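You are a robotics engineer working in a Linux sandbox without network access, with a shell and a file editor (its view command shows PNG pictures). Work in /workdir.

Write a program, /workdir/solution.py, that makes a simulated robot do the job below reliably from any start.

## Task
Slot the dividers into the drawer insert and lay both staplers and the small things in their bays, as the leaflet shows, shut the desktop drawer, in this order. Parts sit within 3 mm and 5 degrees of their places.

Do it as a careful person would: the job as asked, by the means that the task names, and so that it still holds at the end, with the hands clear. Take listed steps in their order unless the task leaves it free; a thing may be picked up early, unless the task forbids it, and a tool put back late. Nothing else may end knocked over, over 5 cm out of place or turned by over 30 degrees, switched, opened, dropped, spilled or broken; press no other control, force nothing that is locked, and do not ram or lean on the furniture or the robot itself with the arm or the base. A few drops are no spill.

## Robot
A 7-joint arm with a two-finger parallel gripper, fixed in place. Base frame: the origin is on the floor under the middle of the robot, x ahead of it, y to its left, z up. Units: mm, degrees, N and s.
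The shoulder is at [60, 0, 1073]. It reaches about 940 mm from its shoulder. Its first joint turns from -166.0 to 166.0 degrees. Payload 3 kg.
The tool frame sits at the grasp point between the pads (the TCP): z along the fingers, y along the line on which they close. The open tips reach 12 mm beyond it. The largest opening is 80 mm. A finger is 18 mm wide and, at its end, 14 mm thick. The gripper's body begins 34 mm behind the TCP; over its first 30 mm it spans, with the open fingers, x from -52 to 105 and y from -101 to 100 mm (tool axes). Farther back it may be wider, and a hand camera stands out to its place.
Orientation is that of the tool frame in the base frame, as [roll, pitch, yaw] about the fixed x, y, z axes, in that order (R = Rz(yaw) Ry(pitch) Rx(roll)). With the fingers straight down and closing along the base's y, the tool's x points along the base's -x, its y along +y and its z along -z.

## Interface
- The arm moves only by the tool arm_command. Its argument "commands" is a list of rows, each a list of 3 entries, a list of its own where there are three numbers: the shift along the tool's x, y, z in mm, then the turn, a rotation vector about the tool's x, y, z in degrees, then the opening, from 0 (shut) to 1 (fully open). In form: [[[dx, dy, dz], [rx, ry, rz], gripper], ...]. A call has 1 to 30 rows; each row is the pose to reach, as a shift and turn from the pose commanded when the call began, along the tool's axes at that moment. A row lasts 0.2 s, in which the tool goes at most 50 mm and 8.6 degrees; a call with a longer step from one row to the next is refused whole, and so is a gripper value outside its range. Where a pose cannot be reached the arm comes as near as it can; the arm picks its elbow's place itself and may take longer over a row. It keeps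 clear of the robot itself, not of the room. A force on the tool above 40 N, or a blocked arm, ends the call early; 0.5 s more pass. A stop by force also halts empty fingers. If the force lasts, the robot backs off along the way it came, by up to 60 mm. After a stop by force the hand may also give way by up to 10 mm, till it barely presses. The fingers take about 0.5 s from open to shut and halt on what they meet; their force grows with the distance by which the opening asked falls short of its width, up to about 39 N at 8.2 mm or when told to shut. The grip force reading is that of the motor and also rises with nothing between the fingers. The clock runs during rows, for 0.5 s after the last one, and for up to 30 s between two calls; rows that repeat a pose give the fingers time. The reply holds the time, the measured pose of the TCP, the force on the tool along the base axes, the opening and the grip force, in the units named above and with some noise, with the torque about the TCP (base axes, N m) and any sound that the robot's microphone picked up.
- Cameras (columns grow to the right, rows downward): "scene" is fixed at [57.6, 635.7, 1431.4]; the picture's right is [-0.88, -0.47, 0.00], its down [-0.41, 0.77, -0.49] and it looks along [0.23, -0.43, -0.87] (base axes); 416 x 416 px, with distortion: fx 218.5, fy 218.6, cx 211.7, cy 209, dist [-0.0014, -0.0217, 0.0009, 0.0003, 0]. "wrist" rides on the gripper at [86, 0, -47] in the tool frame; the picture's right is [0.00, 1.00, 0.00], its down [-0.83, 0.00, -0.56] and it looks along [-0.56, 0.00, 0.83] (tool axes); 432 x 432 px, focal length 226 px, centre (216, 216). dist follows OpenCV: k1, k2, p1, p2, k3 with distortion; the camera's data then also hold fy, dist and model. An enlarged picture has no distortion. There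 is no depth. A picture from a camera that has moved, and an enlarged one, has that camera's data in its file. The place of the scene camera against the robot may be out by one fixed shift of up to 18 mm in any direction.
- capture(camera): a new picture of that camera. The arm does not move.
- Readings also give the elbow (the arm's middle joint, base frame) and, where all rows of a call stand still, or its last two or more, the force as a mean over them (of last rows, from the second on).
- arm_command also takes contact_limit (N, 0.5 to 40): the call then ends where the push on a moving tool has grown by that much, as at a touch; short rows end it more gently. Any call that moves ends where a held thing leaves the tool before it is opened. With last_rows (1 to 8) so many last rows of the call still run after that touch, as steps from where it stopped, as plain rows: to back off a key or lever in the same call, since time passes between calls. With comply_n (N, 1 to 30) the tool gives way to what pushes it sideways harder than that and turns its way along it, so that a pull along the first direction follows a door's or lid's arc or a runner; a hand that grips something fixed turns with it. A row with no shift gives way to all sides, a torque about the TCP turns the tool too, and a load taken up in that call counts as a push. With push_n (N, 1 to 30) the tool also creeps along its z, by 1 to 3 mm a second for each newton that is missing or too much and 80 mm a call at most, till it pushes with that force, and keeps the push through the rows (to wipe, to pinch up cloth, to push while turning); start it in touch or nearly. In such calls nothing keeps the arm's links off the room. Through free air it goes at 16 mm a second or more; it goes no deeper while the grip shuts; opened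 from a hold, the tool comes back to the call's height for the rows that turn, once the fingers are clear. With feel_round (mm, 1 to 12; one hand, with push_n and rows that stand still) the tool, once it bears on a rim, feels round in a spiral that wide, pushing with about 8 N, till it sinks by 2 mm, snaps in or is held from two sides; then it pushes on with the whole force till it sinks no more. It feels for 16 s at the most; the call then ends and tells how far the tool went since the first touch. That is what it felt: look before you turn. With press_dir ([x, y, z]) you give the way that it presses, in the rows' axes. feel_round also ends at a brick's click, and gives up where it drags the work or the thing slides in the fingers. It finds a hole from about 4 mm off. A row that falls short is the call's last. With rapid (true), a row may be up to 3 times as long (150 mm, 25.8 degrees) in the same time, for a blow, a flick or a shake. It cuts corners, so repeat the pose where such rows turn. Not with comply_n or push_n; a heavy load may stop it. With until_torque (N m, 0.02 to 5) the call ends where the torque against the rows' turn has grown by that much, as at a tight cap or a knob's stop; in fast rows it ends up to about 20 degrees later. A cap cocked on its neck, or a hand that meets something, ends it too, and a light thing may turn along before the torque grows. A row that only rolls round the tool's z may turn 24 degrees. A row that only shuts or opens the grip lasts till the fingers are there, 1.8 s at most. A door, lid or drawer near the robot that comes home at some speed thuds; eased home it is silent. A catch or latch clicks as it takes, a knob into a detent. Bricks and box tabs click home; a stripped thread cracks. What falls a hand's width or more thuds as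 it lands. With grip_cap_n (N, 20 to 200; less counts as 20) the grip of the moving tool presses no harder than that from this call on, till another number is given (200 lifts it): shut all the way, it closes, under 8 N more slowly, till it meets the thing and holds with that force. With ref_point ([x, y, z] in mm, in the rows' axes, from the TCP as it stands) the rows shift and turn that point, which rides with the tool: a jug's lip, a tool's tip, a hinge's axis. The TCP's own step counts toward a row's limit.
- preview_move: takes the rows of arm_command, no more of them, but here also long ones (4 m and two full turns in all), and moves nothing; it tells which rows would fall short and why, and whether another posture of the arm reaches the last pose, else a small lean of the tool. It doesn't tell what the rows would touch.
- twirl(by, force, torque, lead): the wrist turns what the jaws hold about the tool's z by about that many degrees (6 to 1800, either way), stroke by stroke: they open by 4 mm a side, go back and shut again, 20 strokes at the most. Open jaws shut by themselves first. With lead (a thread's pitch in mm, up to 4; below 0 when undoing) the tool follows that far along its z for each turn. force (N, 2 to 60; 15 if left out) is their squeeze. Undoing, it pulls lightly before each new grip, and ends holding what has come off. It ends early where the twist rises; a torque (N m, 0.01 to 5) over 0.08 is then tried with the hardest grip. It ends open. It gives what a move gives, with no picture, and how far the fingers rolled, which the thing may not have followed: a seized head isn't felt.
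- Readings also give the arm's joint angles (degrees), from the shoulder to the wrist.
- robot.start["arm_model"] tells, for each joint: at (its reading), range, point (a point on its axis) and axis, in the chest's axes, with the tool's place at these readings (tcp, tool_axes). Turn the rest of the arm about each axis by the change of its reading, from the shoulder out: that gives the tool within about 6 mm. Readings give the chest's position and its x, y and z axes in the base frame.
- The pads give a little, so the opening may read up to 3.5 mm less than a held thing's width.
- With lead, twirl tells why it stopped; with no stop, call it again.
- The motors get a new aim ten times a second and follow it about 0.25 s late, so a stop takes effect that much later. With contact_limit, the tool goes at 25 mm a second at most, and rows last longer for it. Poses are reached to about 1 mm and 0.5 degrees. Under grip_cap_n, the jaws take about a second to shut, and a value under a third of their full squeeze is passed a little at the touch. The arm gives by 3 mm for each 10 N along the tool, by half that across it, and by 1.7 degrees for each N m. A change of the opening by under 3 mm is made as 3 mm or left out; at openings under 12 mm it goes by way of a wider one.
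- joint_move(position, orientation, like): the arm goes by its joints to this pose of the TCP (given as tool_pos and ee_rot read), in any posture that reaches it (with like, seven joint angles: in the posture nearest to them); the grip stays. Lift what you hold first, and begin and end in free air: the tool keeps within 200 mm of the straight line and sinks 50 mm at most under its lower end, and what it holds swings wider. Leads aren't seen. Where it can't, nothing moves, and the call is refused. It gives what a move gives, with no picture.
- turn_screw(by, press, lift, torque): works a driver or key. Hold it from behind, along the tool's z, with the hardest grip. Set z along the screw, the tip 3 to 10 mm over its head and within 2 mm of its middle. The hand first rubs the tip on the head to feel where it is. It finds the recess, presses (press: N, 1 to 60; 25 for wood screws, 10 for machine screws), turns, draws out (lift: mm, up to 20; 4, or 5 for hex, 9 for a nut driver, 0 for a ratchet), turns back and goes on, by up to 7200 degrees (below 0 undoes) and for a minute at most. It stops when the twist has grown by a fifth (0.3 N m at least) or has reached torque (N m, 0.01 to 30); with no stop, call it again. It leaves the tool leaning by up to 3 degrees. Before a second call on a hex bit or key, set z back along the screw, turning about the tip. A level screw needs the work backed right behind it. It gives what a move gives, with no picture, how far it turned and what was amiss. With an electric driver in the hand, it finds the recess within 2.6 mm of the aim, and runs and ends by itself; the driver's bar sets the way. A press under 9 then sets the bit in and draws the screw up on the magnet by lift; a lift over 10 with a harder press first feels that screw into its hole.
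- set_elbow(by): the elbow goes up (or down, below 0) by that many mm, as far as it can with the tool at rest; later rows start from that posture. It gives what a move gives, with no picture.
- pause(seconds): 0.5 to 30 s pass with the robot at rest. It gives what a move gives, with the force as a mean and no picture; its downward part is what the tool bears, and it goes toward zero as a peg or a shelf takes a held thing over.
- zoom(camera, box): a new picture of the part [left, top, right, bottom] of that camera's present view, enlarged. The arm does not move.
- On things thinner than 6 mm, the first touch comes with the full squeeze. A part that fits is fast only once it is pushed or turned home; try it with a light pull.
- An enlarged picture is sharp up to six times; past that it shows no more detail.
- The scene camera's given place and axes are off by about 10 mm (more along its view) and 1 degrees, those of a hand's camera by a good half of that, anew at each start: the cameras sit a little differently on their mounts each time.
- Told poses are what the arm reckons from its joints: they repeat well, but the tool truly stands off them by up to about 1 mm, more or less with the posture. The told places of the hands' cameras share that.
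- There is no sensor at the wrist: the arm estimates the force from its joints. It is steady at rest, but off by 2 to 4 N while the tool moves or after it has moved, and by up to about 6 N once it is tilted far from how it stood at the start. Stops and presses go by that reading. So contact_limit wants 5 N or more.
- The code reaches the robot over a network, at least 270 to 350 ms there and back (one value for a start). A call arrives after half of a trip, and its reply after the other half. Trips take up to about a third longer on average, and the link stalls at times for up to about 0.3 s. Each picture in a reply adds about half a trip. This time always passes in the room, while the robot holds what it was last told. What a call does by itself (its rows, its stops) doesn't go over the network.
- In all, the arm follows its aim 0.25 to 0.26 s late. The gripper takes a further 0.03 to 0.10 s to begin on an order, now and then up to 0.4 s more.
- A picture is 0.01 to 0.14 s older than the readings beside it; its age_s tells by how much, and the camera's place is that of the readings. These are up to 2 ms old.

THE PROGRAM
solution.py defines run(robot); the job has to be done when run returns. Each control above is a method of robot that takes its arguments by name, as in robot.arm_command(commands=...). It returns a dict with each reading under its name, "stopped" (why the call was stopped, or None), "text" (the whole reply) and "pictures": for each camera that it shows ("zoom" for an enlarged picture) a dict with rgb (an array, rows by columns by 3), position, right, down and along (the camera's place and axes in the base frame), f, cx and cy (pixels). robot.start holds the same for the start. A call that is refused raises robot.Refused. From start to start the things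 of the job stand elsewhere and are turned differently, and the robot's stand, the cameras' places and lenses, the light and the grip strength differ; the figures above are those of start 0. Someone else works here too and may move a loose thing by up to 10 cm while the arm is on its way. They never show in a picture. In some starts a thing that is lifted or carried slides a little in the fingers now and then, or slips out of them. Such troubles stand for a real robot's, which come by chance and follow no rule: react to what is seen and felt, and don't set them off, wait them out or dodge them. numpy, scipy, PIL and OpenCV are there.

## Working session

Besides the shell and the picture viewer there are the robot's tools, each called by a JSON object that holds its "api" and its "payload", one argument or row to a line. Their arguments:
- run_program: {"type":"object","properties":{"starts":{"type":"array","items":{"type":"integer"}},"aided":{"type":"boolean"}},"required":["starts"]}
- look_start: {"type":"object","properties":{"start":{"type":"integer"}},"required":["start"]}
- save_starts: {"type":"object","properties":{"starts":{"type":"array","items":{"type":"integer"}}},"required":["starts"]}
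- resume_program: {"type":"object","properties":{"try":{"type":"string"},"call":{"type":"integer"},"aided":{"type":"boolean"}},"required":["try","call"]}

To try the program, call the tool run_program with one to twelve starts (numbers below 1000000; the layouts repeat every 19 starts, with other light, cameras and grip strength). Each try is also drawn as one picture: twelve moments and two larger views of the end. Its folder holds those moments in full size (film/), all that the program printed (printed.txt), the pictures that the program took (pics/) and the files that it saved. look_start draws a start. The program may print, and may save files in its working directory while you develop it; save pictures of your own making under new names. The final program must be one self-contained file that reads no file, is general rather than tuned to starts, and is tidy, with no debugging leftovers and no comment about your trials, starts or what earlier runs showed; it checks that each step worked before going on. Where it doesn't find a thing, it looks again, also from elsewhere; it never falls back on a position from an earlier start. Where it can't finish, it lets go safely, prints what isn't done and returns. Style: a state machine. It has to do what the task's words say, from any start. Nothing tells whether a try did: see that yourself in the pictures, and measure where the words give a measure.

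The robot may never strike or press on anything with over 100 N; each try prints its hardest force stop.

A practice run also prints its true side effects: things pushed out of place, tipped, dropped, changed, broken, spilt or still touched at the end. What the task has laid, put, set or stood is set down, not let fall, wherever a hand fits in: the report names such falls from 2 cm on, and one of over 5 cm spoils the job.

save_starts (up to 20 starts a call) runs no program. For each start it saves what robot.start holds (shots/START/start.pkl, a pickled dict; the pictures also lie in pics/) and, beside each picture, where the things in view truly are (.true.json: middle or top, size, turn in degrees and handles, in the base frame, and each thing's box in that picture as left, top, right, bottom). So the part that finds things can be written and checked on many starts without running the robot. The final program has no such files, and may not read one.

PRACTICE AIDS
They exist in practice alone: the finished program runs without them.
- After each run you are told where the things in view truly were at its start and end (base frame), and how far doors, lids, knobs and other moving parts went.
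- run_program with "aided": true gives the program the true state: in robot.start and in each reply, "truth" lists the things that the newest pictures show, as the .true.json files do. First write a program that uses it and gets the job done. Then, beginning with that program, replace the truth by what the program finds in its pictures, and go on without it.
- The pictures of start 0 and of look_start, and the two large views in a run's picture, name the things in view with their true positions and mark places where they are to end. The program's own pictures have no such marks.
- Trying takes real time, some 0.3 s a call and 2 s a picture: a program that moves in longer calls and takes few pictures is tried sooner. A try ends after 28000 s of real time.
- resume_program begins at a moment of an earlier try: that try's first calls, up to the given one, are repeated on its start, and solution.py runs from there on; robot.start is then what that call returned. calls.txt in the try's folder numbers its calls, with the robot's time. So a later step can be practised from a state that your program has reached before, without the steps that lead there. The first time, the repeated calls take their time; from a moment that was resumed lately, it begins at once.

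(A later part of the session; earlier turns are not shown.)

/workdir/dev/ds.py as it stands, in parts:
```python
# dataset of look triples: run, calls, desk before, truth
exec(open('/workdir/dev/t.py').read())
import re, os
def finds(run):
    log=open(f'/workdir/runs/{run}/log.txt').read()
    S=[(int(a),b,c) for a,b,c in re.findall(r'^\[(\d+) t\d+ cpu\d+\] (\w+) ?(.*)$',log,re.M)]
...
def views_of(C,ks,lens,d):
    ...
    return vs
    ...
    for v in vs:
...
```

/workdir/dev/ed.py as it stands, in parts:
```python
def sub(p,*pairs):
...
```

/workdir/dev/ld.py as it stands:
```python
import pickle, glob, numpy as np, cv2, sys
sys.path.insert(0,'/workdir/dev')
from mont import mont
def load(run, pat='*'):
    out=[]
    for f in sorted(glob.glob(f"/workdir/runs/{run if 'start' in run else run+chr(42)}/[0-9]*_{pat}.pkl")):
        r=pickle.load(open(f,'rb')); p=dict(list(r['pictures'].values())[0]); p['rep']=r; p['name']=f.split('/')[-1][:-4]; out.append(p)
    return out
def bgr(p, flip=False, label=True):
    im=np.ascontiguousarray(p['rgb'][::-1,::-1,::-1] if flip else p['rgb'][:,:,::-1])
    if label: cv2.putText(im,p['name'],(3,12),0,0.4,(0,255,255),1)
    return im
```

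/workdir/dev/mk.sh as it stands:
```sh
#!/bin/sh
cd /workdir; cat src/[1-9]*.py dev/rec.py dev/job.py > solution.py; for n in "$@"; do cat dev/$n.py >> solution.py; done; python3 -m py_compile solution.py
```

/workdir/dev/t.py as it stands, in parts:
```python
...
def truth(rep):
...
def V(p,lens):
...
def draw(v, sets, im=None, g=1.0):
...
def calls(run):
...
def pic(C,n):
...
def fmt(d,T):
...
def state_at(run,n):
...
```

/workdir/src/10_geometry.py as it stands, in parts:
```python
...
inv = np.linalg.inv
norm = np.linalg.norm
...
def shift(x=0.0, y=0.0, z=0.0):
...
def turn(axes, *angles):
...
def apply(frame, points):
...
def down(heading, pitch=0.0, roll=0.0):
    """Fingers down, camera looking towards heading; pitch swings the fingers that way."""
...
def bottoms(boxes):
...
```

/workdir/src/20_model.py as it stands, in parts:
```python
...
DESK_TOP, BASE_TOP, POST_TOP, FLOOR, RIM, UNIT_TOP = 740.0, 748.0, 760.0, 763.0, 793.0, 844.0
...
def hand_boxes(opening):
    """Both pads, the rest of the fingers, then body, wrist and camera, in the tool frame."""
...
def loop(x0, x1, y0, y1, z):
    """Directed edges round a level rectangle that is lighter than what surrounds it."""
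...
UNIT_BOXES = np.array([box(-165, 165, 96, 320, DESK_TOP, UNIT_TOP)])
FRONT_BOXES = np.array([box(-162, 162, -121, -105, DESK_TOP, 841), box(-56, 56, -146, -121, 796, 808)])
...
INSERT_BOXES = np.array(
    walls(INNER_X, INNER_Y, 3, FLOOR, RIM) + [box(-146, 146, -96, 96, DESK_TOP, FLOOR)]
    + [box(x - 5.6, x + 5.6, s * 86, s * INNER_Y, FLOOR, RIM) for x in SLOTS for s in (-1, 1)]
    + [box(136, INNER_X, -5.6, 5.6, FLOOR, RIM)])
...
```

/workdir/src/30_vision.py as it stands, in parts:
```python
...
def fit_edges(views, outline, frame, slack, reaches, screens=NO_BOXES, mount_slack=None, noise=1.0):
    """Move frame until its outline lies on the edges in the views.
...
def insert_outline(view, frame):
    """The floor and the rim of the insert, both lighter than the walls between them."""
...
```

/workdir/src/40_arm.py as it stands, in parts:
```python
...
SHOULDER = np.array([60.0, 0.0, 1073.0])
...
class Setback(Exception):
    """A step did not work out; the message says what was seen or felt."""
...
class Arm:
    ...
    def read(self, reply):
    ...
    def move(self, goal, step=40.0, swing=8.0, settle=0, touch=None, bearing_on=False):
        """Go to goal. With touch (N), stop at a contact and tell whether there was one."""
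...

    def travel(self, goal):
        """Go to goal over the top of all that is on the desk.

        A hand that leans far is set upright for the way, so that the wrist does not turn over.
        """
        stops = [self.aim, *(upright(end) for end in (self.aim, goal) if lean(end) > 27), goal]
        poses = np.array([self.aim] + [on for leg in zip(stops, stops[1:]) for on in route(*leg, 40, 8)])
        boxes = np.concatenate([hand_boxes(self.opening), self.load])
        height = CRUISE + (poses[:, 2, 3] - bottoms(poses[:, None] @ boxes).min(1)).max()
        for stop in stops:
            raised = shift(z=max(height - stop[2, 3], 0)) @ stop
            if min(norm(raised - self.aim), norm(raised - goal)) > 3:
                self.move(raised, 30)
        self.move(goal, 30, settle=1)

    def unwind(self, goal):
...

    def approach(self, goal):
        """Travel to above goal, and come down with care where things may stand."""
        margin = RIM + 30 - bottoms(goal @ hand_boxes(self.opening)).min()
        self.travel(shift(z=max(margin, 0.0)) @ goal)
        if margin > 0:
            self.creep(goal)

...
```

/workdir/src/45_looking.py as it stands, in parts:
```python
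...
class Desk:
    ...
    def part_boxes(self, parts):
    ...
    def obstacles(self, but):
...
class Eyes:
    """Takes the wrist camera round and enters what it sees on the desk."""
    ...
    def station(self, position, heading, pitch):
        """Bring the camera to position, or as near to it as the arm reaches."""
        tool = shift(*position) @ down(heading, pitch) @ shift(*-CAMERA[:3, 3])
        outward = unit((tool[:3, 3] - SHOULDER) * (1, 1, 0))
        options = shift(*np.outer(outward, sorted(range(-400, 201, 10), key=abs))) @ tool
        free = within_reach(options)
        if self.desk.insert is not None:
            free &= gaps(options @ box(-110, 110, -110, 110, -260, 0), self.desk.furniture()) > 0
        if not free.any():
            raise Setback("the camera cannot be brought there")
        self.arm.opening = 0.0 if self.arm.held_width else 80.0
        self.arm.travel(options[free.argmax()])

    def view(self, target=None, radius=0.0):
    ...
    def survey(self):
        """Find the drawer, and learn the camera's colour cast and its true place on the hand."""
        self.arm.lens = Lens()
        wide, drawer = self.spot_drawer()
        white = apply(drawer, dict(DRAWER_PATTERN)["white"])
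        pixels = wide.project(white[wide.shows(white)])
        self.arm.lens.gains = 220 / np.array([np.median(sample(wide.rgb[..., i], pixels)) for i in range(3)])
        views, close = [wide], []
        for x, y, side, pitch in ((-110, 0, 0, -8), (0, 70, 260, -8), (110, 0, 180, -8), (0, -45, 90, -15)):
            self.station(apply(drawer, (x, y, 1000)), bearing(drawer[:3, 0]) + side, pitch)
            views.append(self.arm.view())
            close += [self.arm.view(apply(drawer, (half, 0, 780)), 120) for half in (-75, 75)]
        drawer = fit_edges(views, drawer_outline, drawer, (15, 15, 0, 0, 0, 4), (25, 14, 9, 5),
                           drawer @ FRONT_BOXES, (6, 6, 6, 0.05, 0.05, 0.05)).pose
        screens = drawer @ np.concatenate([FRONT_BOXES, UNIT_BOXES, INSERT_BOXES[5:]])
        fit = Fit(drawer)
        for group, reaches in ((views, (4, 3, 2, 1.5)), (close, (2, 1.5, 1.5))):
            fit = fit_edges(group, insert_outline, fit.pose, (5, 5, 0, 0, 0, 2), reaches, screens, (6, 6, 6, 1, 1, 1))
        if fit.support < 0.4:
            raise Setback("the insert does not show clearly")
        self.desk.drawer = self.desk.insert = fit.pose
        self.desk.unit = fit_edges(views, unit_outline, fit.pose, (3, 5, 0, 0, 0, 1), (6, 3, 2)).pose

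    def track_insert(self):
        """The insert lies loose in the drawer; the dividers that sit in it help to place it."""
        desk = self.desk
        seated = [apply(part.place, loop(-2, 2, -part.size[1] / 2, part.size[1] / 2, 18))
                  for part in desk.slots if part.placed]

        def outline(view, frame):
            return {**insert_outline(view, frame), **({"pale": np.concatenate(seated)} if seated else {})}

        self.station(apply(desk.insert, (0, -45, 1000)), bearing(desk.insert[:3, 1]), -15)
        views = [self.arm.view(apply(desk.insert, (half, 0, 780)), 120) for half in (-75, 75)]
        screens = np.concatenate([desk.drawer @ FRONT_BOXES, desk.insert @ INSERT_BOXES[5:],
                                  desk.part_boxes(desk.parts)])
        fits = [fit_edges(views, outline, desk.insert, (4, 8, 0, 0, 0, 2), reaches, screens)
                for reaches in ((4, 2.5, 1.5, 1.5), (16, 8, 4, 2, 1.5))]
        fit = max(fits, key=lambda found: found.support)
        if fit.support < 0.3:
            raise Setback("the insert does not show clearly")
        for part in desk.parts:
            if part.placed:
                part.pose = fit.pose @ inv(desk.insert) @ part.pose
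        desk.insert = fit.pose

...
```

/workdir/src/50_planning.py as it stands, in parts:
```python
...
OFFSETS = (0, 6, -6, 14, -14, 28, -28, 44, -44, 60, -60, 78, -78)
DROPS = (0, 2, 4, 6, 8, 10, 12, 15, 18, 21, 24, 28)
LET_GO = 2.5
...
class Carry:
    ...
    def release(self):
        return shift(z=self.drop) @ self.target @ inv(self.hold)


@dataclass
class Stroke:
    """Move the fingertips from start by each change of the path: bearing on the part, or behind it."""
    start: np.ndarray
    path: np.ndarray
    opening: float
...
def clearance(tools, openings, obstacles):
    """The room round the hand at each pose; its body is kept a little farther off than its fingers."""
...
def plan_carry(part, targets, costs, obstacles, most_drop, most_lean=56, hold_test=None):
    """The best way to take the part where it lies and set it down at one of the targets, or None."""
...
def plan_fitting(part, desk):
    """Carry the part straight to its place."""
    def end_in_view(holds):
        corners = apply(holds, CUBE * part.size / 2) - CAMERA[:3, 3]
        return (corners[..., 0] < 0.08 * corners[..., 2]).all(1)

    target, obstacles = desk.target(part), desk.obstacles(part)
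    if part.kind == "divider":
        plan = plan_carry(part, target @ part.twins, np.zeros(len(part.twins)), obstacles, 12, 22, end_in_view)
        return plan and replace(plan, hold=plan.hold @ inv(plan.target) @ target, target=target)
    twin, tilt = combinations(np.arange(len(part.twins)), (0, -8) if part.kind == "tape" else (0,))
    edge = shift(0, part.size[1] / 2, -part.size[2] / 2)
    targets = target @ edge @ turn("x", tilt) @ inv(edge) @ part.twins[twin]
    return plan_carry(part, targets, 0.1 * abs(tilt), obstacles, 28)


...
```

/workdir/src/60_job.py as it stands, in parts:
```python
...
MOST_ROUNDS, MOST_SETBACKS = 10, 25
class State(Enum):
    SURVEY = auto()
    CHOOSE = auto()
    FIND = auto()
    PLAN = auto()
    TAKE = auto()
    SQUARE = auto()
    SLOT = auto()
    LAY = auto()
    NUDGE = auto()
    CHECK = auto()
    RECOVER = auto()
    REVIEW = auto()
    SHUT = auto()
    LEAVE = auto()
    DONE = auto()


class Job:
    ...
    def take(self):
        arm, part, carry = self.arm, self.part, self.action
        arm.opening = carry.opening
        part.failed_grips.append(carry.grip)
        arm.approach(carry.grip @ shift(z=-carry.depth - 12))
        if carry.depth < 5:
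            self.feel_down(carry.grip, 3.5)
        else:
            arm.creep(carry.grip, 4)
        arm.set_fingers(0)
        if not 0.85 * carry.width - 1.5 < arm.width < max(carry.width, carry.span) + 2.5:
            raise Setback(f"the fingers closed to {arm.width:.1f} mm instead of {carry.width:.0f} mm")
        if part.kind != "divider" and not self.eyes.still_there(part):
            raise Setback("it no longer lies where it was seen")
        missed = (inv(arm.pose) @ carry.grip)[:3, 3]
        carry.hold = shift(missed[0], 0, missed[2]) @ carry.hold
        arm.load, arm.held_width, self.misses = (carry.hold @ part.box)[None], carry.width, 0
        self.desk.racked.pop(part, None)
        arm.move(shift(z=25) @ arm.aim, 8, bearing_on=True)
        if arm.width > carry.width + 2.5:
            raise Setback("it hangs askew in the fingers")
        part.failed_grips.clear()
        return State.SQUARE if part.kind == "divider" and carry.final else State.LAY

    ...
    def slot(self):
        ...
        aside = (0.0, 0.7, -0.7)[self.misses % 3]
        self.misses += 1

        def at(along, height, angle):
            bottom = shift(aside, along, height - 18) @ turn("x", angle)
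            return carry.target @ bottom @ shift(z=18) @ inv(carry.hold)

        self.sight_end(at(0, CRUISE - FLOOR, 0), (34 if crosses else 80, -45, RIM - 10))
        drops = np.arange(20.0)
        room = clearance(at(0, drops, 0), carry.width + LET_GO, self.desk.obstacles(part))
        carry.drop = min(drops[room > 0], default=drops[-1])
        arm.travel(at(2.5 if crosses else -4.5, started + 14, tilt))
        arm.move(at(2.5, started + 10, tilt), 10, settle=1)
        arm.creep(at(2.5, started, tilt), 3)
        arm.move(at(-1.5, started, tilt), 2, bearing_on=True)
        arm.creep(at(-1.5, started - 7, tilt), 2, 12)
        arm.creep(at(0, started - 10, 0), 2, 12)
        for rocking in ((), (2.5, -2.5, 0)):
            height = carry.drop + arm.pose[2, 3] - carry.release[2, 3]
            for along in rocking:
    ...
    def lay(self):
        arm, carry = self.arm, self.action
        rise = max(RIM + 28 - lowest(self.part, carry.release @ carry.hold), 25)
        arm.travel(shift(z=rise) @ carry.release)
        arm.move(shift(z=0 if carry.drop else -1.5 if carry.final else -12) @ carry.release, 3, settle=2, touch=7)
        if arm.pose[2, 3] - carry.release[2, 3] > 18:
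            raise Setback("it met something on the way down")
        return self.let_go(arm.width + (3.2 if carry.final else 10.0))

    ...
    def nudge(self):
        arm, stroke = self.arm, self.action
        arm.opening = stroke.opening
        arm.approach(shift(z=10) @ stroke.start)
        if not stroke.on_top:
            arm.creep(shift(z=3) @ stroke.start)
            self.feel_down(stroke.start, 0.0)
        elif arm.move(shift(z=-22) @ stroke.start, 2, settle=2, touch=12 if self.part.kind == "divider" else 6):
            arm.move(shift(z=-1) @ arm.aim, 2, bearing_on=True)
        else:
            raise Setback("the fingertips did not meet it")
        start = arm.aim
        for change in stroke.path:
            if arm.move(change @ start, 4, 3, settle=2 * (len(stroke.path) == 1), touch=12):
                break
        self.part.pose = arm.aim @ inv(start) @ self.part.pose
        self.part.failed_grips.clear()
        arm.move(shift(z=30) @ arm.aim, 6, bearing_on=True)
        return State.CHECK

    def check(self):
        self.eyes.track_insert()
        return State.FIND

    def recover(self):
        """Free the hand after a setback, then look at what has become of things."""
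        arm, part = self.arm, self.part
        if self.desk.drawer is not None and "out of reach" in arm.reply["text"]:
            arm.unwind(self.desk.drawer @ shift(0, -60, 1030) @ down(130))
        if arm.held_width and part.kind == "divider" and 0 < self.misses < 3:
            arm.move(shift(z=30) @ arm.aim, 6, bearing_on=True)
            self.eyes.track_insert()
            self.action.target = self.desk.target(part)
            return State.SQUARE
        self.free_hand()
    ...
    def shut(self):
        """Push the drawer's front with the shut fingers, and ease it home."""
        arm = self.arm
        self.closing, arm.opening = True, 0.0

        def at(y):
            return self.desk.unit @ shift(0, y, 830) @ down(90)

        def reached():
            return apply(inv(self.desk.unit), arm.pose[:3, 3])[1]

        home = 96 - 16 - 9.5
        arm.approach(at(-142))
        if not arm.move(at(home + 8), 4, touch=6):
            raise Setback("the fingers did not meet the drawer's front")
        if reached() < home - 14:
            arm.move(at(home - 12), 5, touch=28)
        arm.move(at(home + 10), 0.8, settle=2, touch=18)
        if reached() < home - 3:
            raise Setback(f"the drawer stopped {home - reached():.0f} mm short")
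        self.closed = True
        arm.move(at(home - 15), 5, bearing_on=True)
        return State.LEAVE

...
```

```bash
cd /workdir && cat > tmp/q.py <<'E'
exec(open('/workdir/dev/ds.py').read())
run='023_start28'; C=calls(run); lens,d=state_at(run,30)
for k in range(24,62):
    rep=C[k][2]
    if rep.get('pictures') and 'truth' in rep:
        T=truth(rep)
        print(k, [(n, apply(inv(d.drawer), t['centre']).round(1).tolist()) for n,t in T.items() if ('drawer' in n or 'unit' in n) and 'centre' in t])
for k in range(39,56):
    rep=C[k][2]
    if 'tool_pos' in rep and C[k][0]=='arm_command':
        print(k, apply(inv(d.drawer),rep['tool_pos']).round(), 'elbow', apply(inv(d.drawer),rep['elbow']).round(), rep['joint angles'], rep['wrist_torque'])
print(apply(inv(d.drawer),SHOULDER))
E
python3 tmp/q.py
```

```text
26 [('desktop drawer', [0.4, -50.8, 777.0]), ('drawer insert', [0.6, -1.3, 776.0]), ('desktop drawer unit', [0.6, 208.7, 792.0]), ('drawer leaflet', [-10.5, 462.6, 873.0])]
27 [('desktop drawer', [0.4, -50.8, 777.0]), ('drawer insert', [0.6, -1.3, 776.0]), ('desktop drawer unit', [0.6, 208.7, 792.0]), ('drawer leaflet', [-10.5, 462.6, 873.0])]
29 [('desktop drawer', [0.4, -50.8, 777.0]), ('drawer insert', [0.6, -1.3, 776.0]), ('desktop drawer unit', [0.6, 208.7, 792.0])]
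31 [('desktop drawer', [0.4, -50.8, 777.0]), ('drawer insert', [0.6, -1.3, 776.0]), ('desktop drawer unit', [0.6, 208.7, 792.0])]
33 [('desktop drawer', [0.4, -50.8, 777.0]), ('drawer insert', [0.6, -1.3, 776.0]), ('desktop drawer unit', [0.6, 208.7, 792.0])]
35 [('desktop drawer', [0.4, -50.8, 777.0]), ('drawer insert', [0.6, -1.3, 776.0]), ('desktop drawer unit', [0.6, 208.7, 792.0])]
37 [('desktop drawer', [0.4, -50.8, 777.0]), ('drawer insert', [0.6, -1.3, 776.0]), ('desktop drawer unit', [0.6, 208.7, 792.0])]
39 [('desktop drawer', [0.4, -50.8, 777.0]), ('drawer insert', [0.6, -1.3, 776.0]), ('desktop drawer unit', [0.6, 208.7, 792.0])]
53 [('desktop drawer', [4.7, -39.5, 777.0]), ('drawer insert', [6.3, 14.2, 776.0]), ('desktop drawer unit', [2.1, 207.2, 792.0]), ('drawer leaflet', [-10.5, 462.6, 873.0])]
54 [('desktop drawer', [4.7, -39.5, 777.0]), ('drawer insert', [6.3, 14.2, 776.0]), ('desktop drawer unit', [2.1, 207.2, 792.0]), ('drawer leaflet', [-10.5, 462.6, 873.0])]
56 [('desktop drawer', [4.7, -39.5, 777.0]), ('drawer insert', [6.3, 14.2, 776.0]), ('desktop drawer unit', [2.1, 207.2, 792.0])]
58 [('desktop drawer', [4.7, -39.5, 777.0]), ('drawer insert', [6.3, 14.2, 776.0]), ('desktop drawer unit', [2.1, 207.2, 792.0])]
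60 [('desktop drawer', [4.7, -39.5, 777.0]), ('drawer insert', [6.3, 14.2, 776.0]), ('desktop drawer unit', [2.1, 207.2, 792.0])]
40 [-329.  -79.  892.] elbow [ -65. -397. 1320.] [89.0, 26.4, -3.4, 110.0, 2.4, 43.6, -14.4] [-0.04, 0.17, -0.01]
41 [-190.  -94.  893.] elbow [ -87. -402. 1308.] [98.3, 29.6, -14.6, 106.6, -22.3, 76.9, -3.6] [-0.33, 0.18, 0.01]
42 [-190.  -94.  846.] elbow [-101. -388. 1288.] [97.2, 34.6, -13.6, 106.2, -22.2, 72.9, -2.0] [-0.3, 0.18, 0.25]
43 [-190.  -94.  779.] elbow [-122. -371. 1252.] [97.1, 42.6, -13.6, 104.2, -21.0, 67.2, -0.3] [-0.37, 0.15, 0.17]
44 [-191.  -94.  765.] elbow [-125. -366. 1243.] [96.6, 44.4, -13.2, 103.4, -21.1, 66.3, 0.1] [-0.3, 0.27, 0.02]
45 [-190.  -94.  765.] elbow [-125. -366. 1243.] [96.6, 44.3, -13.2, 103.6, -21.1, 66.2, 0.2] [-0.32, 0.29, 0.04]
46 [-191. -109.  764.] elbow [-124. -372. 1250.] [97.4, 42.8, -12.8, 106.4, -21.3, 65.3, 1.5] [-0.45, 0.07, 0.04]
47 [-190. -126.  764.] elbow [-123. -378. 1257.] [98.1, 41.3, -12.4, 109.3, -21.5, 64.4, 2.9] [-0.27, 0.21, -0.05]
48 [-190. -142.  764.] elbow [-122. -384. 1264.] [98.8, 39.9, -12.0, 111.8, -21.6, 63.7, 4.3] [-0.38, 0.12, 0.11]
49 [-189. -142.  793.] elbow [-112. -392. 1281.] [98.9, 36.0, -12.0, 113.2, -22.0, 66.2, 3.6] [-0.61, 0.24, -0.2]
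50 [-191. -142.  902.] elbow [ -72. -426. 1331.] [100.6, 23.3, -13.2, 114.4, -22.5, 77.0, -0.2] [-0.44, 0.02, -0.04]
51 [-328. -127.  903.] elbow [ -52. -424. 1341.] [92.0, 20.2, -3.1, 118.1, 1.7, 42.0, -11.2] [0.22, -0.05, 0.12]
52 [  1.  23. 933.] elbow [  18. -361. 1328.] [71.7, 24.6, -21.3, 105.4, 11.1, 66.9, 0.2] [-0.22, 0.2, 0.12]
55 [-298.  -16.  973.] elbow [ -65. -404. 1324.] [96.2, 25.7, -18.2, 99.1, 9.4, 56.9, 63.9] [0.04, 0.1, -0.08]
[  80.7  -554.59 1073.  ]
```

```bash
cd /workdir && cat dev/ed.py && cat > tmp/e.py <<'E'
exec(open('dev/ed.py').read())
sub('40',
('''    def travel(self, goal):
        """Go to goal over the top of all that is on the desk.
''','''    def travel(self, goal, opening=80.0):
        """Go to goal over the top of all that is on the desk; empty fingers change their opening up there.
'''),
('boxes = np.concatenate([hand_boxes(self.opening), self.load])','boxes = np.concatenate([hand_boxes(max(self.width, opening)), self.load])'),
('''        stops = [self.aim, *(upright''','''        opening = 0.0 if self.held_width else opening
        stops = [self.aim, *(upright'''),
('''                self.move(raised, 30)
''','''                self.move(raised, 30)
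            self.opening = opening
'''),
('def approach(self, goal):','def approach(self, goal, opening):'),
('''bottoms(goal @ hand_boxes(self.opening)).min()
        self.travel(shift(z=max(margin, 0.0)) @ goal)''','''bottoms(goal @ hand_boxes(opening)).min()
        self.travel(shift(z=max(margin, 0.0)) @ goal, opening)'''))
sub('45',('''        self.arm.opening = 0.0 if self.arm.held_width else 80.0
''',''),
(('''        screens = np.concatenate([desk.drawer @ FRONT_BOXES, desk.insert''','''        desk.insert = fit.pose
'''),'''        screens = np.concatenate([desk.drawer @ FRONT_BOXES, desk.unit @ UNIT_BOXES, desk.insert @ INSERT_BOXES[5:],
                                  desk.part_boxes(desk.parts)])
        starts = [(desk.insert, 4)] + [(desk.insert @ shift(y=y), 9) for y in range(-30, 31, 10)]
        fit = max((fit_edges(views, outline, start, (4, 8, 0, 0, 0, 2), (reach, 3, 2, 1.5, 1.5), screens)
                   for start, reach in starts), key=lambda found: found.support * found.count)
        if fit.support < 0.3:
            raise Setback("the insert does not show clearly")
        for part in desk.parts:
            if part.placed:
                part.pose = fit.pose @ inv(desk.insert) @ part.pose
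        desk.insert = fit.pose
        if norm(desk.insert[:2, 3] - desk.drawer[:2, 3]) > 4.5:
            desk.drawer = desk.insert
            desk.unit = fit_edges([self.arm.view()], unit_outline, desk.unit, (5, 5, 0, 0, 0, 2), (12, 6, 3, 2)).pose
'''))
sub('60',('''        arm.opening = carry.opening
''',''),('carry.depth - 12))','carry.depth - 12), carry.opening)'),
('''        arm.opening = stroke.opening
        arm.approach(shift(z=10) @ stroke.start)''','''        arm.approach(shift(z=10) @ stroke.start, stroke.opening)'''),
('self.closing, arm.opening = True, 0.0','self.closing = True'),('arm.approach(at(-142))','arm.approach(at(-142), 0.0)'),
('''        self.eyes.track_insert()
        return State.FIND
''','''        self.eyes.track_insert()
        pushed_in = (inv(self.desk.unit) @ self.desk.insert)[1, 3] > 4.5
        return State.REOPEN if pushed_in and self.setbacks < MOST_SETBACKS else State.FIND

    def reopen(self):
        """Draw a drawer that has slid in back out by the inside of its front."""
        arm = self.arm
        self.setbacks += 1
        arm.approach(self.desk.insert @ shift(0, -86, 835) @ down(90), 0.0)
        arm.move(self.desk.unit @ shift(0, -99, 835) @ down(90), 2, settle=2, touch=28)
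        arm.move(arm.aim @ shift(-10), 5, bearing_on=True)
        return State.CHECK
'''),('''    CHECK = auto()
''','''    CHECK = auto()
    REOPEN = auto()
'''))
E
python3 tmp/e.py && sed -n '/def track_insert/,/def track_rack/p' src/45_looking.py && python3 - <<'E'
exec(open('/workdir/dev/t.py').read())
print(down(90).round(2))
E
```

```text
def sub(p,*pairs):
    import glob; p=glob.glob('/workdir/src/'+p+'*')[0] if '/' not in p else p
    s=open(p).read()
    for a,b in pairs:
        if isinstance(a,tuple):
            assert s.count(a[0])==1,(p,a,s.count(a[0])); i=s.index(a[0]); j=s.index(a[1],i+1) if a[1] else len(s); s=s[:i]+b+s[j:]
        else:
            assert s.count(a)==1,(p,a,s.count(a)); s=s.replace(a,b)
    open(p,'w').write(s)
    def track_insert(self):
        """The insert lies loose in the drawer; the dividers that sit in it help to place it."""
        desk = self.desk
        seated = [apply(part.place, loop(-2, 2, -part.size[1] / 2, part.size[1] / 2, 18))
                  for part in desk.slots if part.placed]

        def outline(view, frame):
            return {**insert_outline(view, frame), **({"pale": np.concatenate(seated)} if seated else {})}

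        self.station(apply(desk.insert, (0, -45, 1000)), bearing(desk.insert[:3, 1]), -15)
        views = [self.arm.view(apply(desk.insert, (half, 0, 780)), 120) for half in (-75, 75)]
        screens = np.concatenate([desk.drawer @ FRONT_BOXES, desk.unit @ UNIT_BOXES, desk.insert @ INSERT_BOXES[5:],
                                  desk.part_boxes(desk.parts)])
        starts = [(desk.insert, 4)] + [(desk.insert @ shift(y=y), 9) for y in range(-30, 31, 10)]
        fit = max((fit_edges(views, outline, start, (4, 8, 0, 0, 0, 2), (reach, 3, 2, 1.5, 1.5), screens)
                   for start, reach in starts), key=lambda found: found.support * found.count)
        if fit.support < 0.3:
            raise Setback("the insert does not show clearly")
        for part in desk.parts:
            if part.placed:
                part.pose = fit.pose @ inv(desk.insert) @ part.pose
        desk.insert = fit.pose
        if norm(desk.insert[:2, 3] - desk.drawer[:2, 3]) > 4.5:
            desk.drawer = desk.insert
            desk.unit = fit_edges([self.arm.view()], unit_outline, desk.unit, (5, 5, 0, 0, 0, 2), (12, 6, 3, 2)).pose
        desk.insert = fit.pose

    def track_rack(self):
[[-0. -1.  0.  0.]
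 [-1.  0.  0.  0.]
 [-0.  0. -1.  0.]
 [ 0.  0.  0.  1.]]
```

```bash
cd /workdir && cat > tmp/e.py <<'E'
exec(open('dev/ed.py').read())
sub('45',('''(12, 6, 3, 2)).pose
        desk.insert = fit.pose
''','''(12, 6, 3, 2)).pose
'''))
E
python3 tmp/e.py; cat > tmp/ti.py <<'E'
exec(open('/workdir/dev/ds.py').read())
runs=sorted(os.path.basename(r) for a in sys.argv[1:] for r in glob.glob(f'/workdir/runs/{a}*'))
class FA:
    def __init__(s,vs): s.vs=vs
    def view(s,*a): return s.vs.pop(0) if len(s.vs)>1 else s.vs[0]
for run in runs:
    log=open(f'/workdir/runs/{run}/log.txt').read(); C=calls(run)
    S=[(int(a),b,c) for a,b,c in re.findall(r'^\[(\d+) t\d+ cpu\d+\] (\w+) ?(.*)$',log,re.M)]
    E=[]
    for i in range(len(S)-1):
        if S[i][1]!='CHECK': continue
        ks=[k for k in range(S[i][0]+1,S[i+1][0]+1) if C[k][0]=='zoom']
        if len(ks)<2: continue
        lens,d=state_at(run,S[i][0]); e=Eyes(FA([V(pic(C,k),lens) for k in ks]),d); e.station=lambda *a:None
        old=state_at(run,S[i+1][0])[1].insert
        t0=time.time()
        try: e.track_insert()
        except Setback: print('setback'); continue
        t=truth(C[ks[0]][2])['drawer insert']
        E.append(np.r_[S[i][0],apply(inv(d.insert),t['centre'])[:2],apply(inv(old),t['centre'])[:2]])
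        if run.startswith('023') and len(E)>1: print(fmt(d,d.unit)); break
    E=np.array(E)
    print(run,len(E),'new mean',E[:,1:3].mean(0),'ptp',np.ptp(E[:,1:3],axis=0),'old ptp',np.ptp(E[:,3:],axis=0),'%.1fs'%(time.time()-t0))
E
python3 tmp/ti.py 023 021 022
```

```text
021_start19 3 new mean [0.94 0.33] ptp [0.44 0.36] old ptp [0.44 0.37] 0.3s
021_start22 10 new mean [-0.98 -0.5 ] ptp [0.56 0.6 ] old ptp [0.56 0.6 ] 0.7s
021_start23 10 new mean [ 0.32 -0.12] ptp [1.28 1.25] old ptp [1.28 1.25] 0.7s
021_start24 13 new mean [-0.2   0.38] ptp [1.15 0.95] old ptp [1.15 0.95] 0.6s
021_start25 10 new mean [-0.17 -0.02] ptp [0.91 0.93] old ptp [0.91 0.93] 0.7s
021_start27 11 new mean [-0.17 -0.51] ptp [1.3  0.64] old ptp [1.3  0.64] 0.7s
022_start28 5 new mean [-0.07  0.37] ptp [0.52 0.81] old ptp [0.52 0.81] 0.5s
022_start29 9 new mean [ 0.36 -0.58] ptp [0.6  0.64] old ptp [0.6  0.64] 0.5s
022_start30 15 new mean [0.39 0.  ] ptp [1.04 1.43] old ptp [1.04 1.43] 0.5s
022_start31 15 new mean [0.68 0.6 ] ptp [0.63 0.98] old ptp [0.63 0.97] 0.6s
022_start32 21 new mean [0.23 0.11] ptp [0.65 1.07] old ptp [0.65 1.07] 0.5s
022_start33 10 new mean [-0.97 -0.12] ptp [0.76 1.11] old ptp [0.76 1.11] 0.6s
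022_start34 6 new mean [0.41 0.15] ptp [0.95 0.38] old ptp [0.95 0.38] 0.6s
022_start35 7 new mean [-0.14  0.  ] ptp [0.58 0.71] old ptp [0.58 0.71] 0.6s
[-6.  -7.6  0. ] yaw -0.9 tilt 0.0
023_start28 2 new mean [0.44 4.03] ptp [0.55 6.87] old ptp [0.54 6.86] 0.5s
```

```bash
cd /workdir && cat > tmp/q.py <<'E'
exec(open('/workdir/dev/ds.py').read())
run='023_start28'; C=calls(run); lens,d=state_at(run,49)
views=[V(pic(C,k),lens) for k in (53,54)]
seated = [apply(part.place, loop(-2, 2, -part.size[1] / 2, part.size[1] / 2, 18)) for part in d.slots if part.placed]
def outline(view, frame): return {**insert_outline(view, frame), **({"pale": np.concatenate(seated)} if seated else {})}
screens = np.concatenate([d.drawer @ FRONT_BOXES, d.unit @ UNIT_BOXES, d.insert @ INSERT_BOXES[5:], d.part_boxes(d.parts)])
for y in range(-30,31,5):
    f=fit_edges(views, outline, d.insert@shift(y=y), (4, 8, 0, 0, 0, 2), (9, 3, 2, 1.5, 1.5), screens); print(y,fmt(d,f.pose),round(f.support,2),f.count)
T=d.drawer@shift(6.3,14.2)@turn('z',0.9)
ims=[draw(v,[(E,(0,0,255)) for E in [apply(T,e.reshape(-1,3)).reshape(-1,2,3) for e in outline(v,T).values()]],g=0.7) for v in views]
cv2.imwrite('tmp/m.png',np.hstack(ims))
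E
python3 tmp/q.py
```

```text
-30 [  6.3 -28.6   0. ] yaw 0.9 tilt 0.0 0.54 795
-25 [  6.2 -24.7   0. ] yaw 0.9 tilt 0.0 0.55 801
-20 [  6.2 -21.1   0. ] yaw 0.9 tilt 0.0 0.56 810
-15 [  6.1 -18.2   0. ] yaw 0.9 tilt 0.0 0.56 810
-10 [ 5.9 -6.3  0. ] yaw 0.8 tilt 0.0 0.58 1048
-5 [ 5.9 -6.3  0. ] yaw 0.8 tilt 0.0 0.58 1048
0 [ 5.9 -1.7  0. ] yaw 0.9 tilt 0.0 0.63 1066
5 [5.7 6.7 0. ] yaw 0.9 tilt 0.0 0.97 788
10 [5.7 6.7 0. ] yaw 0.9 tilt 0.0 0.97 788
15 [ 5.6 14.3  0. ] yaw 0.8 tilt 0.0 0.97 759
20 [ 5.5 18.4  0. ] yaw 0.9 tilt 0.0 0.99 452
25 [ 5.5 23.4  0. ] yaw 0.9 tilt 0.0 0.99 429
30 [ 5.4 28.4  0. ] yaw 0.9 tilt 0.0 0.99 410
```

View /workdir/tmp/m.png

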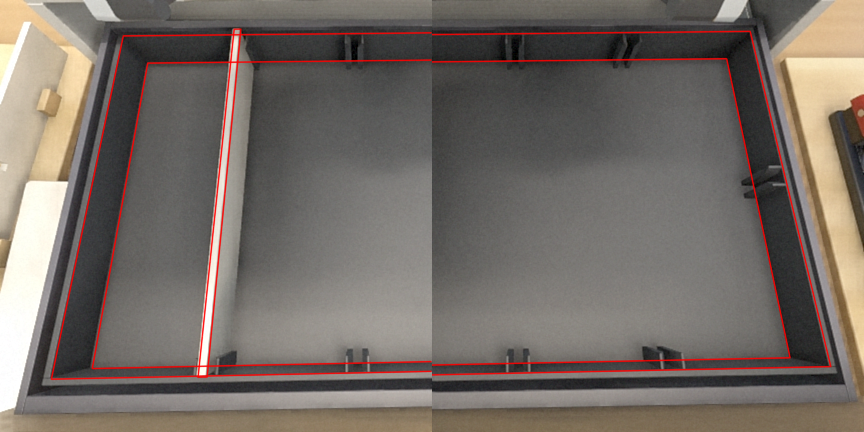

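```bash
cd /workdir && cat > tmp/e.py <<'E'
exec(open('dev/ed.py').read())
sub('45',('''desk.unit @ UNIT_BOXES, desk.insert @ INSERT_BOXES[5:],
                                  desk.part_boxes(desk.parts)])
        starts''','''desk.insert @ INSERT_BOXES[5:], desk.part_boxes(desk.parts)])
        starts'''))
E
python3 tmp/e.py; python3 tmp/ti.py 023 021_start2; grep -n "tape" src/*.py | head -20
```

```text
021_start22 10 new mean [-0.98 -0.5 ] ptp [0.56 0.6 ] old ptp [0.56 0.6 ] 0.7s
021_start23 10 new mean [ 0.32 -0.12] ptp [1.28 1.25] old ptp [1.28 1.25] 0.7s
021_start24 13 new mean [-0.2   0.38] ptp [1.15 0.95] old ptp [1.15 0.95] 0.6s
021_start25 10 new mean [-0.17 -0.02] ptp [0.91 0.93] old ptp [0.91 0.93] 0.7s
021_start27 11 new mean [-0.17 -0.51] ptp [1.3  0.64] old ptp [1.3  0.64] 0.7s
[-6.  -7.6  0. ] yaw -0.9 tilt 0.0
023_start28 2 new mean [0.44 4.02] ptp [0.55 6.86] old ptp [0.54 6.86] 0.4s
src/20_model.py:153:        thing("orange tape roll", 6, "tape", (48, 48, 19), roll, shift(107.5, -47.5),
src/30_vision.py:336:    corners = part.mesh[:, 0] if part.kind in ("tape", "remover") else CUBE * part.size / 2
src/30_vision.py:391:        lies = {"tape": [(0, 0), (0, 60)], "stapler": [(0, 0), (0, 90), (0, -90)]}.get(
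src/45_looking.py:67:        angles = angle_between(UP, errors[:, :3, 2]) if part.kind == "tape" else norm(rotvec(errors), axis=1)
src/45_looking.py:221:        if part.kind == "tape":
src/50_planning.py:130:    twin, tilt = combinations(np.arange(len(part.twins)), (0, -8) if part.kind == "tape" else (0,))
src/50_planning.py:181:    yaw = 0.0 if part.kind == "tape" else bearing(error[:3, 0])
```

```bash
cd /workdir && sed -i 's/d.unit @ UNIT_BOXES, //' tmp/q.py && python3 tmp/q.py
```

```text
-30 [  6.3 -28.6   0. ] yaw 0.9 tilt 0.0 0.54 795
-25 [  6.2 -24.7   0. ] yaw 0.9 tilt 0.0 0.55 801
-20 [  6.2 -21.1   0. ] yaw 0.9 tilt 0.0 0.56 810
-15 [  6.1 -18.2   0. ] yaw 0.9 tilt 0.0 0.56 810
-10 [ 5.9 -6.3  0. ] yaw 0.8 tilt 0.0 0.58 1048
-5 [ 5.9 -6.3  0. ] yaw 0.8 tilt 0.0 0.58 1048
0 [ 5.9 -1.7  0. ] yaw 0.9 tilt 0.0 0.63 1066
5 [5.7 6.7 0. ] yaw 0.9 tilt 0.0 0.74 1056
10 [5.7 6.7 0. ] yaw 0.9 tilt 0.0 0.74 1056
15 [ 5.6 14.3  0. ] yaw 0.8 tilt 0.0 0.87 1023
20 [ 5.5 19.5  0. ] yaw 0.9 tilt 0.0 0.8 735
25 [ 5.5 19.5  0. ] yaw 0.9 tilt 0.0 0.8 735
30 [ 5.5 25.2  0. ] yaw 0.8 tilt 0.0 0.78 725
```

```bash
cd /workdir && sed -i 's/\[(desk.insert @ shift(y=y), 9) for y in range(-30, 31, 10)\]/[(desk.insert @ shift(y=y), 9) for y in range(-40, 41, 4)]/' src/45_looking.py; python3 tmp/ti.py 023 021_start24; grep -h -A6 "LAY orange" runs/021_start*/log.txt runs/020_start*/log.txt | grep -E "let go" ; grep -h -E "^\[.*FIND orange" -A6 runs/021_start*/log.txt runs/020_start*/log.txt | grep -E "seen|carry" | cut -c1-190
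```

```text
021_start24 13 new mean [-0.2   0.38] ptp [1.15 0.95] old ptp [1.15 0.95] 1.6s
[ -6.  -15.2   0. ] yaw -0.9 tilt 0.0
023_start28 2 new mean [0.44 0.24] ptp [0.55 0.7 ] old ptp [0.54 6.86] 1.1s
   let go at [107.6 -45.6 790.7] F [0.2 0.  0.1] w 45.2
   let go at [107.4 -45.4 790.4] F [2.1 0.3 1.9] w 47.3
   let go at [107.6 -45.9 794. ] F [ 0.  -2.9 -1.1] w 46.5
   let go at [107.9 -45.9 793.6] F [ 0.1 -0.1  1.5] w 45.6
   seen [386.4  91.1 757.5] yaw -0.8 tilt 0.0 | TRUE [385.2  91.1 757. ] yaw 0.5 tilt 0 [748.0, 767.0] misfit [312.9   0. ]
   carry final True tcp in part [-0.9 -0.5 11.7] depth 10.0 open 64.0 w 48.0 lean 5 -> 11 spin -71 -> 91 drop 15
   seen [107.3 -46.4 772.5] yaw -0.8 tilt 0.0 | TRUE [106.3 -46.9 772. ] yaw -179.5 tilt 0 [763.0, 782.0] misfit [2.4 0. ]
   seen [107.2 -48.  772.5] yaw -0.7 tilt 0.0 | TRUE [106.3 -48.4 772. ] yaw -179.5 tilt 0 [763.0, 782.0] misfit [0.7 0. ]
   seen [428.1   2.1 765.5] yaw -21.7 tilt 0.0 | TRUE [426.9   2.3 765. ] yaw -21.5 tilt 0 [748.0, 783.0] misfit [396.5  21. ]
   seen [448.   32.1 754.3] yaw -0.0 tilt 11.0 | TRUE [448.7  31.9 754. ] yaw -92.9 tilt 11 [740.0, 768.0] misfit [350.  11.]
   carry final True tcp in part [-1.  -0.  11.7] depth 10.0 open 64.0 w 48.0 lean 6 -> 11 spin 76 -> -103 drop 15
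   seen [107.3 -45.3 772.5] yaw -0.0 tilt 0.0 | TRUE [107.3 -45.7 772. ] yaw 117.1 tilt 0 [763.0, 782.0] misfit [2.1 0. ]
   seen [107.3 -47.  772.5] yaw -0.0 tilt 0.0 | TRUE [107.3 -47.1 772. ] yaw 117.1 tilt 0 [763.0, 782.0] misfit [0.4 0. ]
   seen [366.   17.8 765.5] yaw -173.7 tilt 0.0 | TRUE [366.7  17.6 765. ] yaw -173.9 tilt 0 [748.0, 783.0] misfit [333.8 173.6]
   seen [411.7  71.9 757.5] yaw 0.2 tilt 0.0 | TRUE [412.1  72.3 757. ] yaw -18.9 tilt 0 [748.0, 767.0] misfit [327.3   0. ]
   carry final True tcp in part [-2.1 -3.6 11.6] depth 10.0 open 64.0 w 48.0 lean 20 -> 25 spin -39 -> 91 drop 18
   seen [107.7 -47.5 772.5] yaw 0.1 tilt 0.0 | TRUE [107.6 -47.9 772. ] yaw 132.1 tilt 0 [763.0, 782.0] misfit [0.7 0. ]
   seen [438.9  -5.8 763.7] yaw -58.1 tilt 12.6 | TRUE [439.1  -5.4 764. ] yaw -58.9 tilt 13 [740.0, 788.0] misfit [408.7  60.1]
   seen [387.1  87.9 757.5] yaw 0.1 tilt 0.0 | TRUE [387.1  87.3 757. ] yaw -0.0 tilt 0 [748.0, 767.0] misfit [309.8   0. ]
   carry final True tcp in part [-2.7 -1.6 11.6] depth 10.0 open 64.0 w 48.0 lean 15 -> 20 spin -74 -> 87 drop 18
   seen [110.1 -45.8 772.5] yaw 0.2 tilt 0.0 | TRUE [109.9 -46.9 772. ] yaw 180.0 tilt 0 [763.0, 782.0] misfit [2.1 0. ]
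   seen [109.2 -48.5 772.5] yaw 0.1 tilt 0.0 | TRUE [109.2 -49.  772. ] yaw -179.0 tilt 0 [763.0, 782.0] misfit [0.8 0. ]
   seen [470.3  38.8 757.5] yaw 38.7 tilt 0.0 | TRUE [469.8  38.5 757. ] yaw 39.0 tilt 0 [740.0, 775.0] misfit [435.7  38.5]
```

```bash
cd /workdir && cat > tmp/e.py <<'E'
exec(open('dev/ed.py').read())
sub('50',('''    edge = shift(0, part.size[1] / 2, -part.size[2] / 2)
    targets = target @ edge @ turn("x", tilt) @ inv(edge) @ part.twins[twin]
    return plan_carry(part, targets, 0.1 * abs(tilt), obstacles, 28)''','''    return plan_carry(part, target @ turn("x", tilt) @ part.twins[twin], 0.05 * abs(tilt), obstacles, 30)'''),
('DROPS = (0, 2, 4, 6, 8, 10, 12, 15, 18, 21, 24, 28)','DROPS = (0, 2, 4, 6, 8, 10, 12, 15, 18, 21, 25, 30)'),
('''        return shift(z=self.drop) @ self.target @ inv(self.hold)
''','''        return shift(z=self.drop) @ self.target @ inv(self.hold)

    def go_lowest(self, obstacles):
        """Let go as low as the hand has room for, now that the hold is known."""
        drops = np.arange(DROPS[-1] + 1.0)
        room = clearance(shift(z=drops) @ self.target @ inv(self.hold), self.width + LET_GO, obstacles)
        self.drop = min(drops[room > 0], default=self.drop)
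'''))
sub('60',('''        drops = np.arange(20.0)
        room = clearance(at(0, drops, 0), carry.width + LET_GO, self.desk.obstacles(part))
        carry.drop = min(drops[room > 0], default=drops[-1])
''','''        carry.go_lowest(self.desk.obstacles(part))
'''),('''        rise = max(RIM + 28''','''        if carry.drop:
            carry.go_lowest(self.desk.obstacles(self.part))
        rise = max(RIM + 28'''))
E
python3 tmp/e.py && dev/mk.sh && echo ok
```

```text
ok
```

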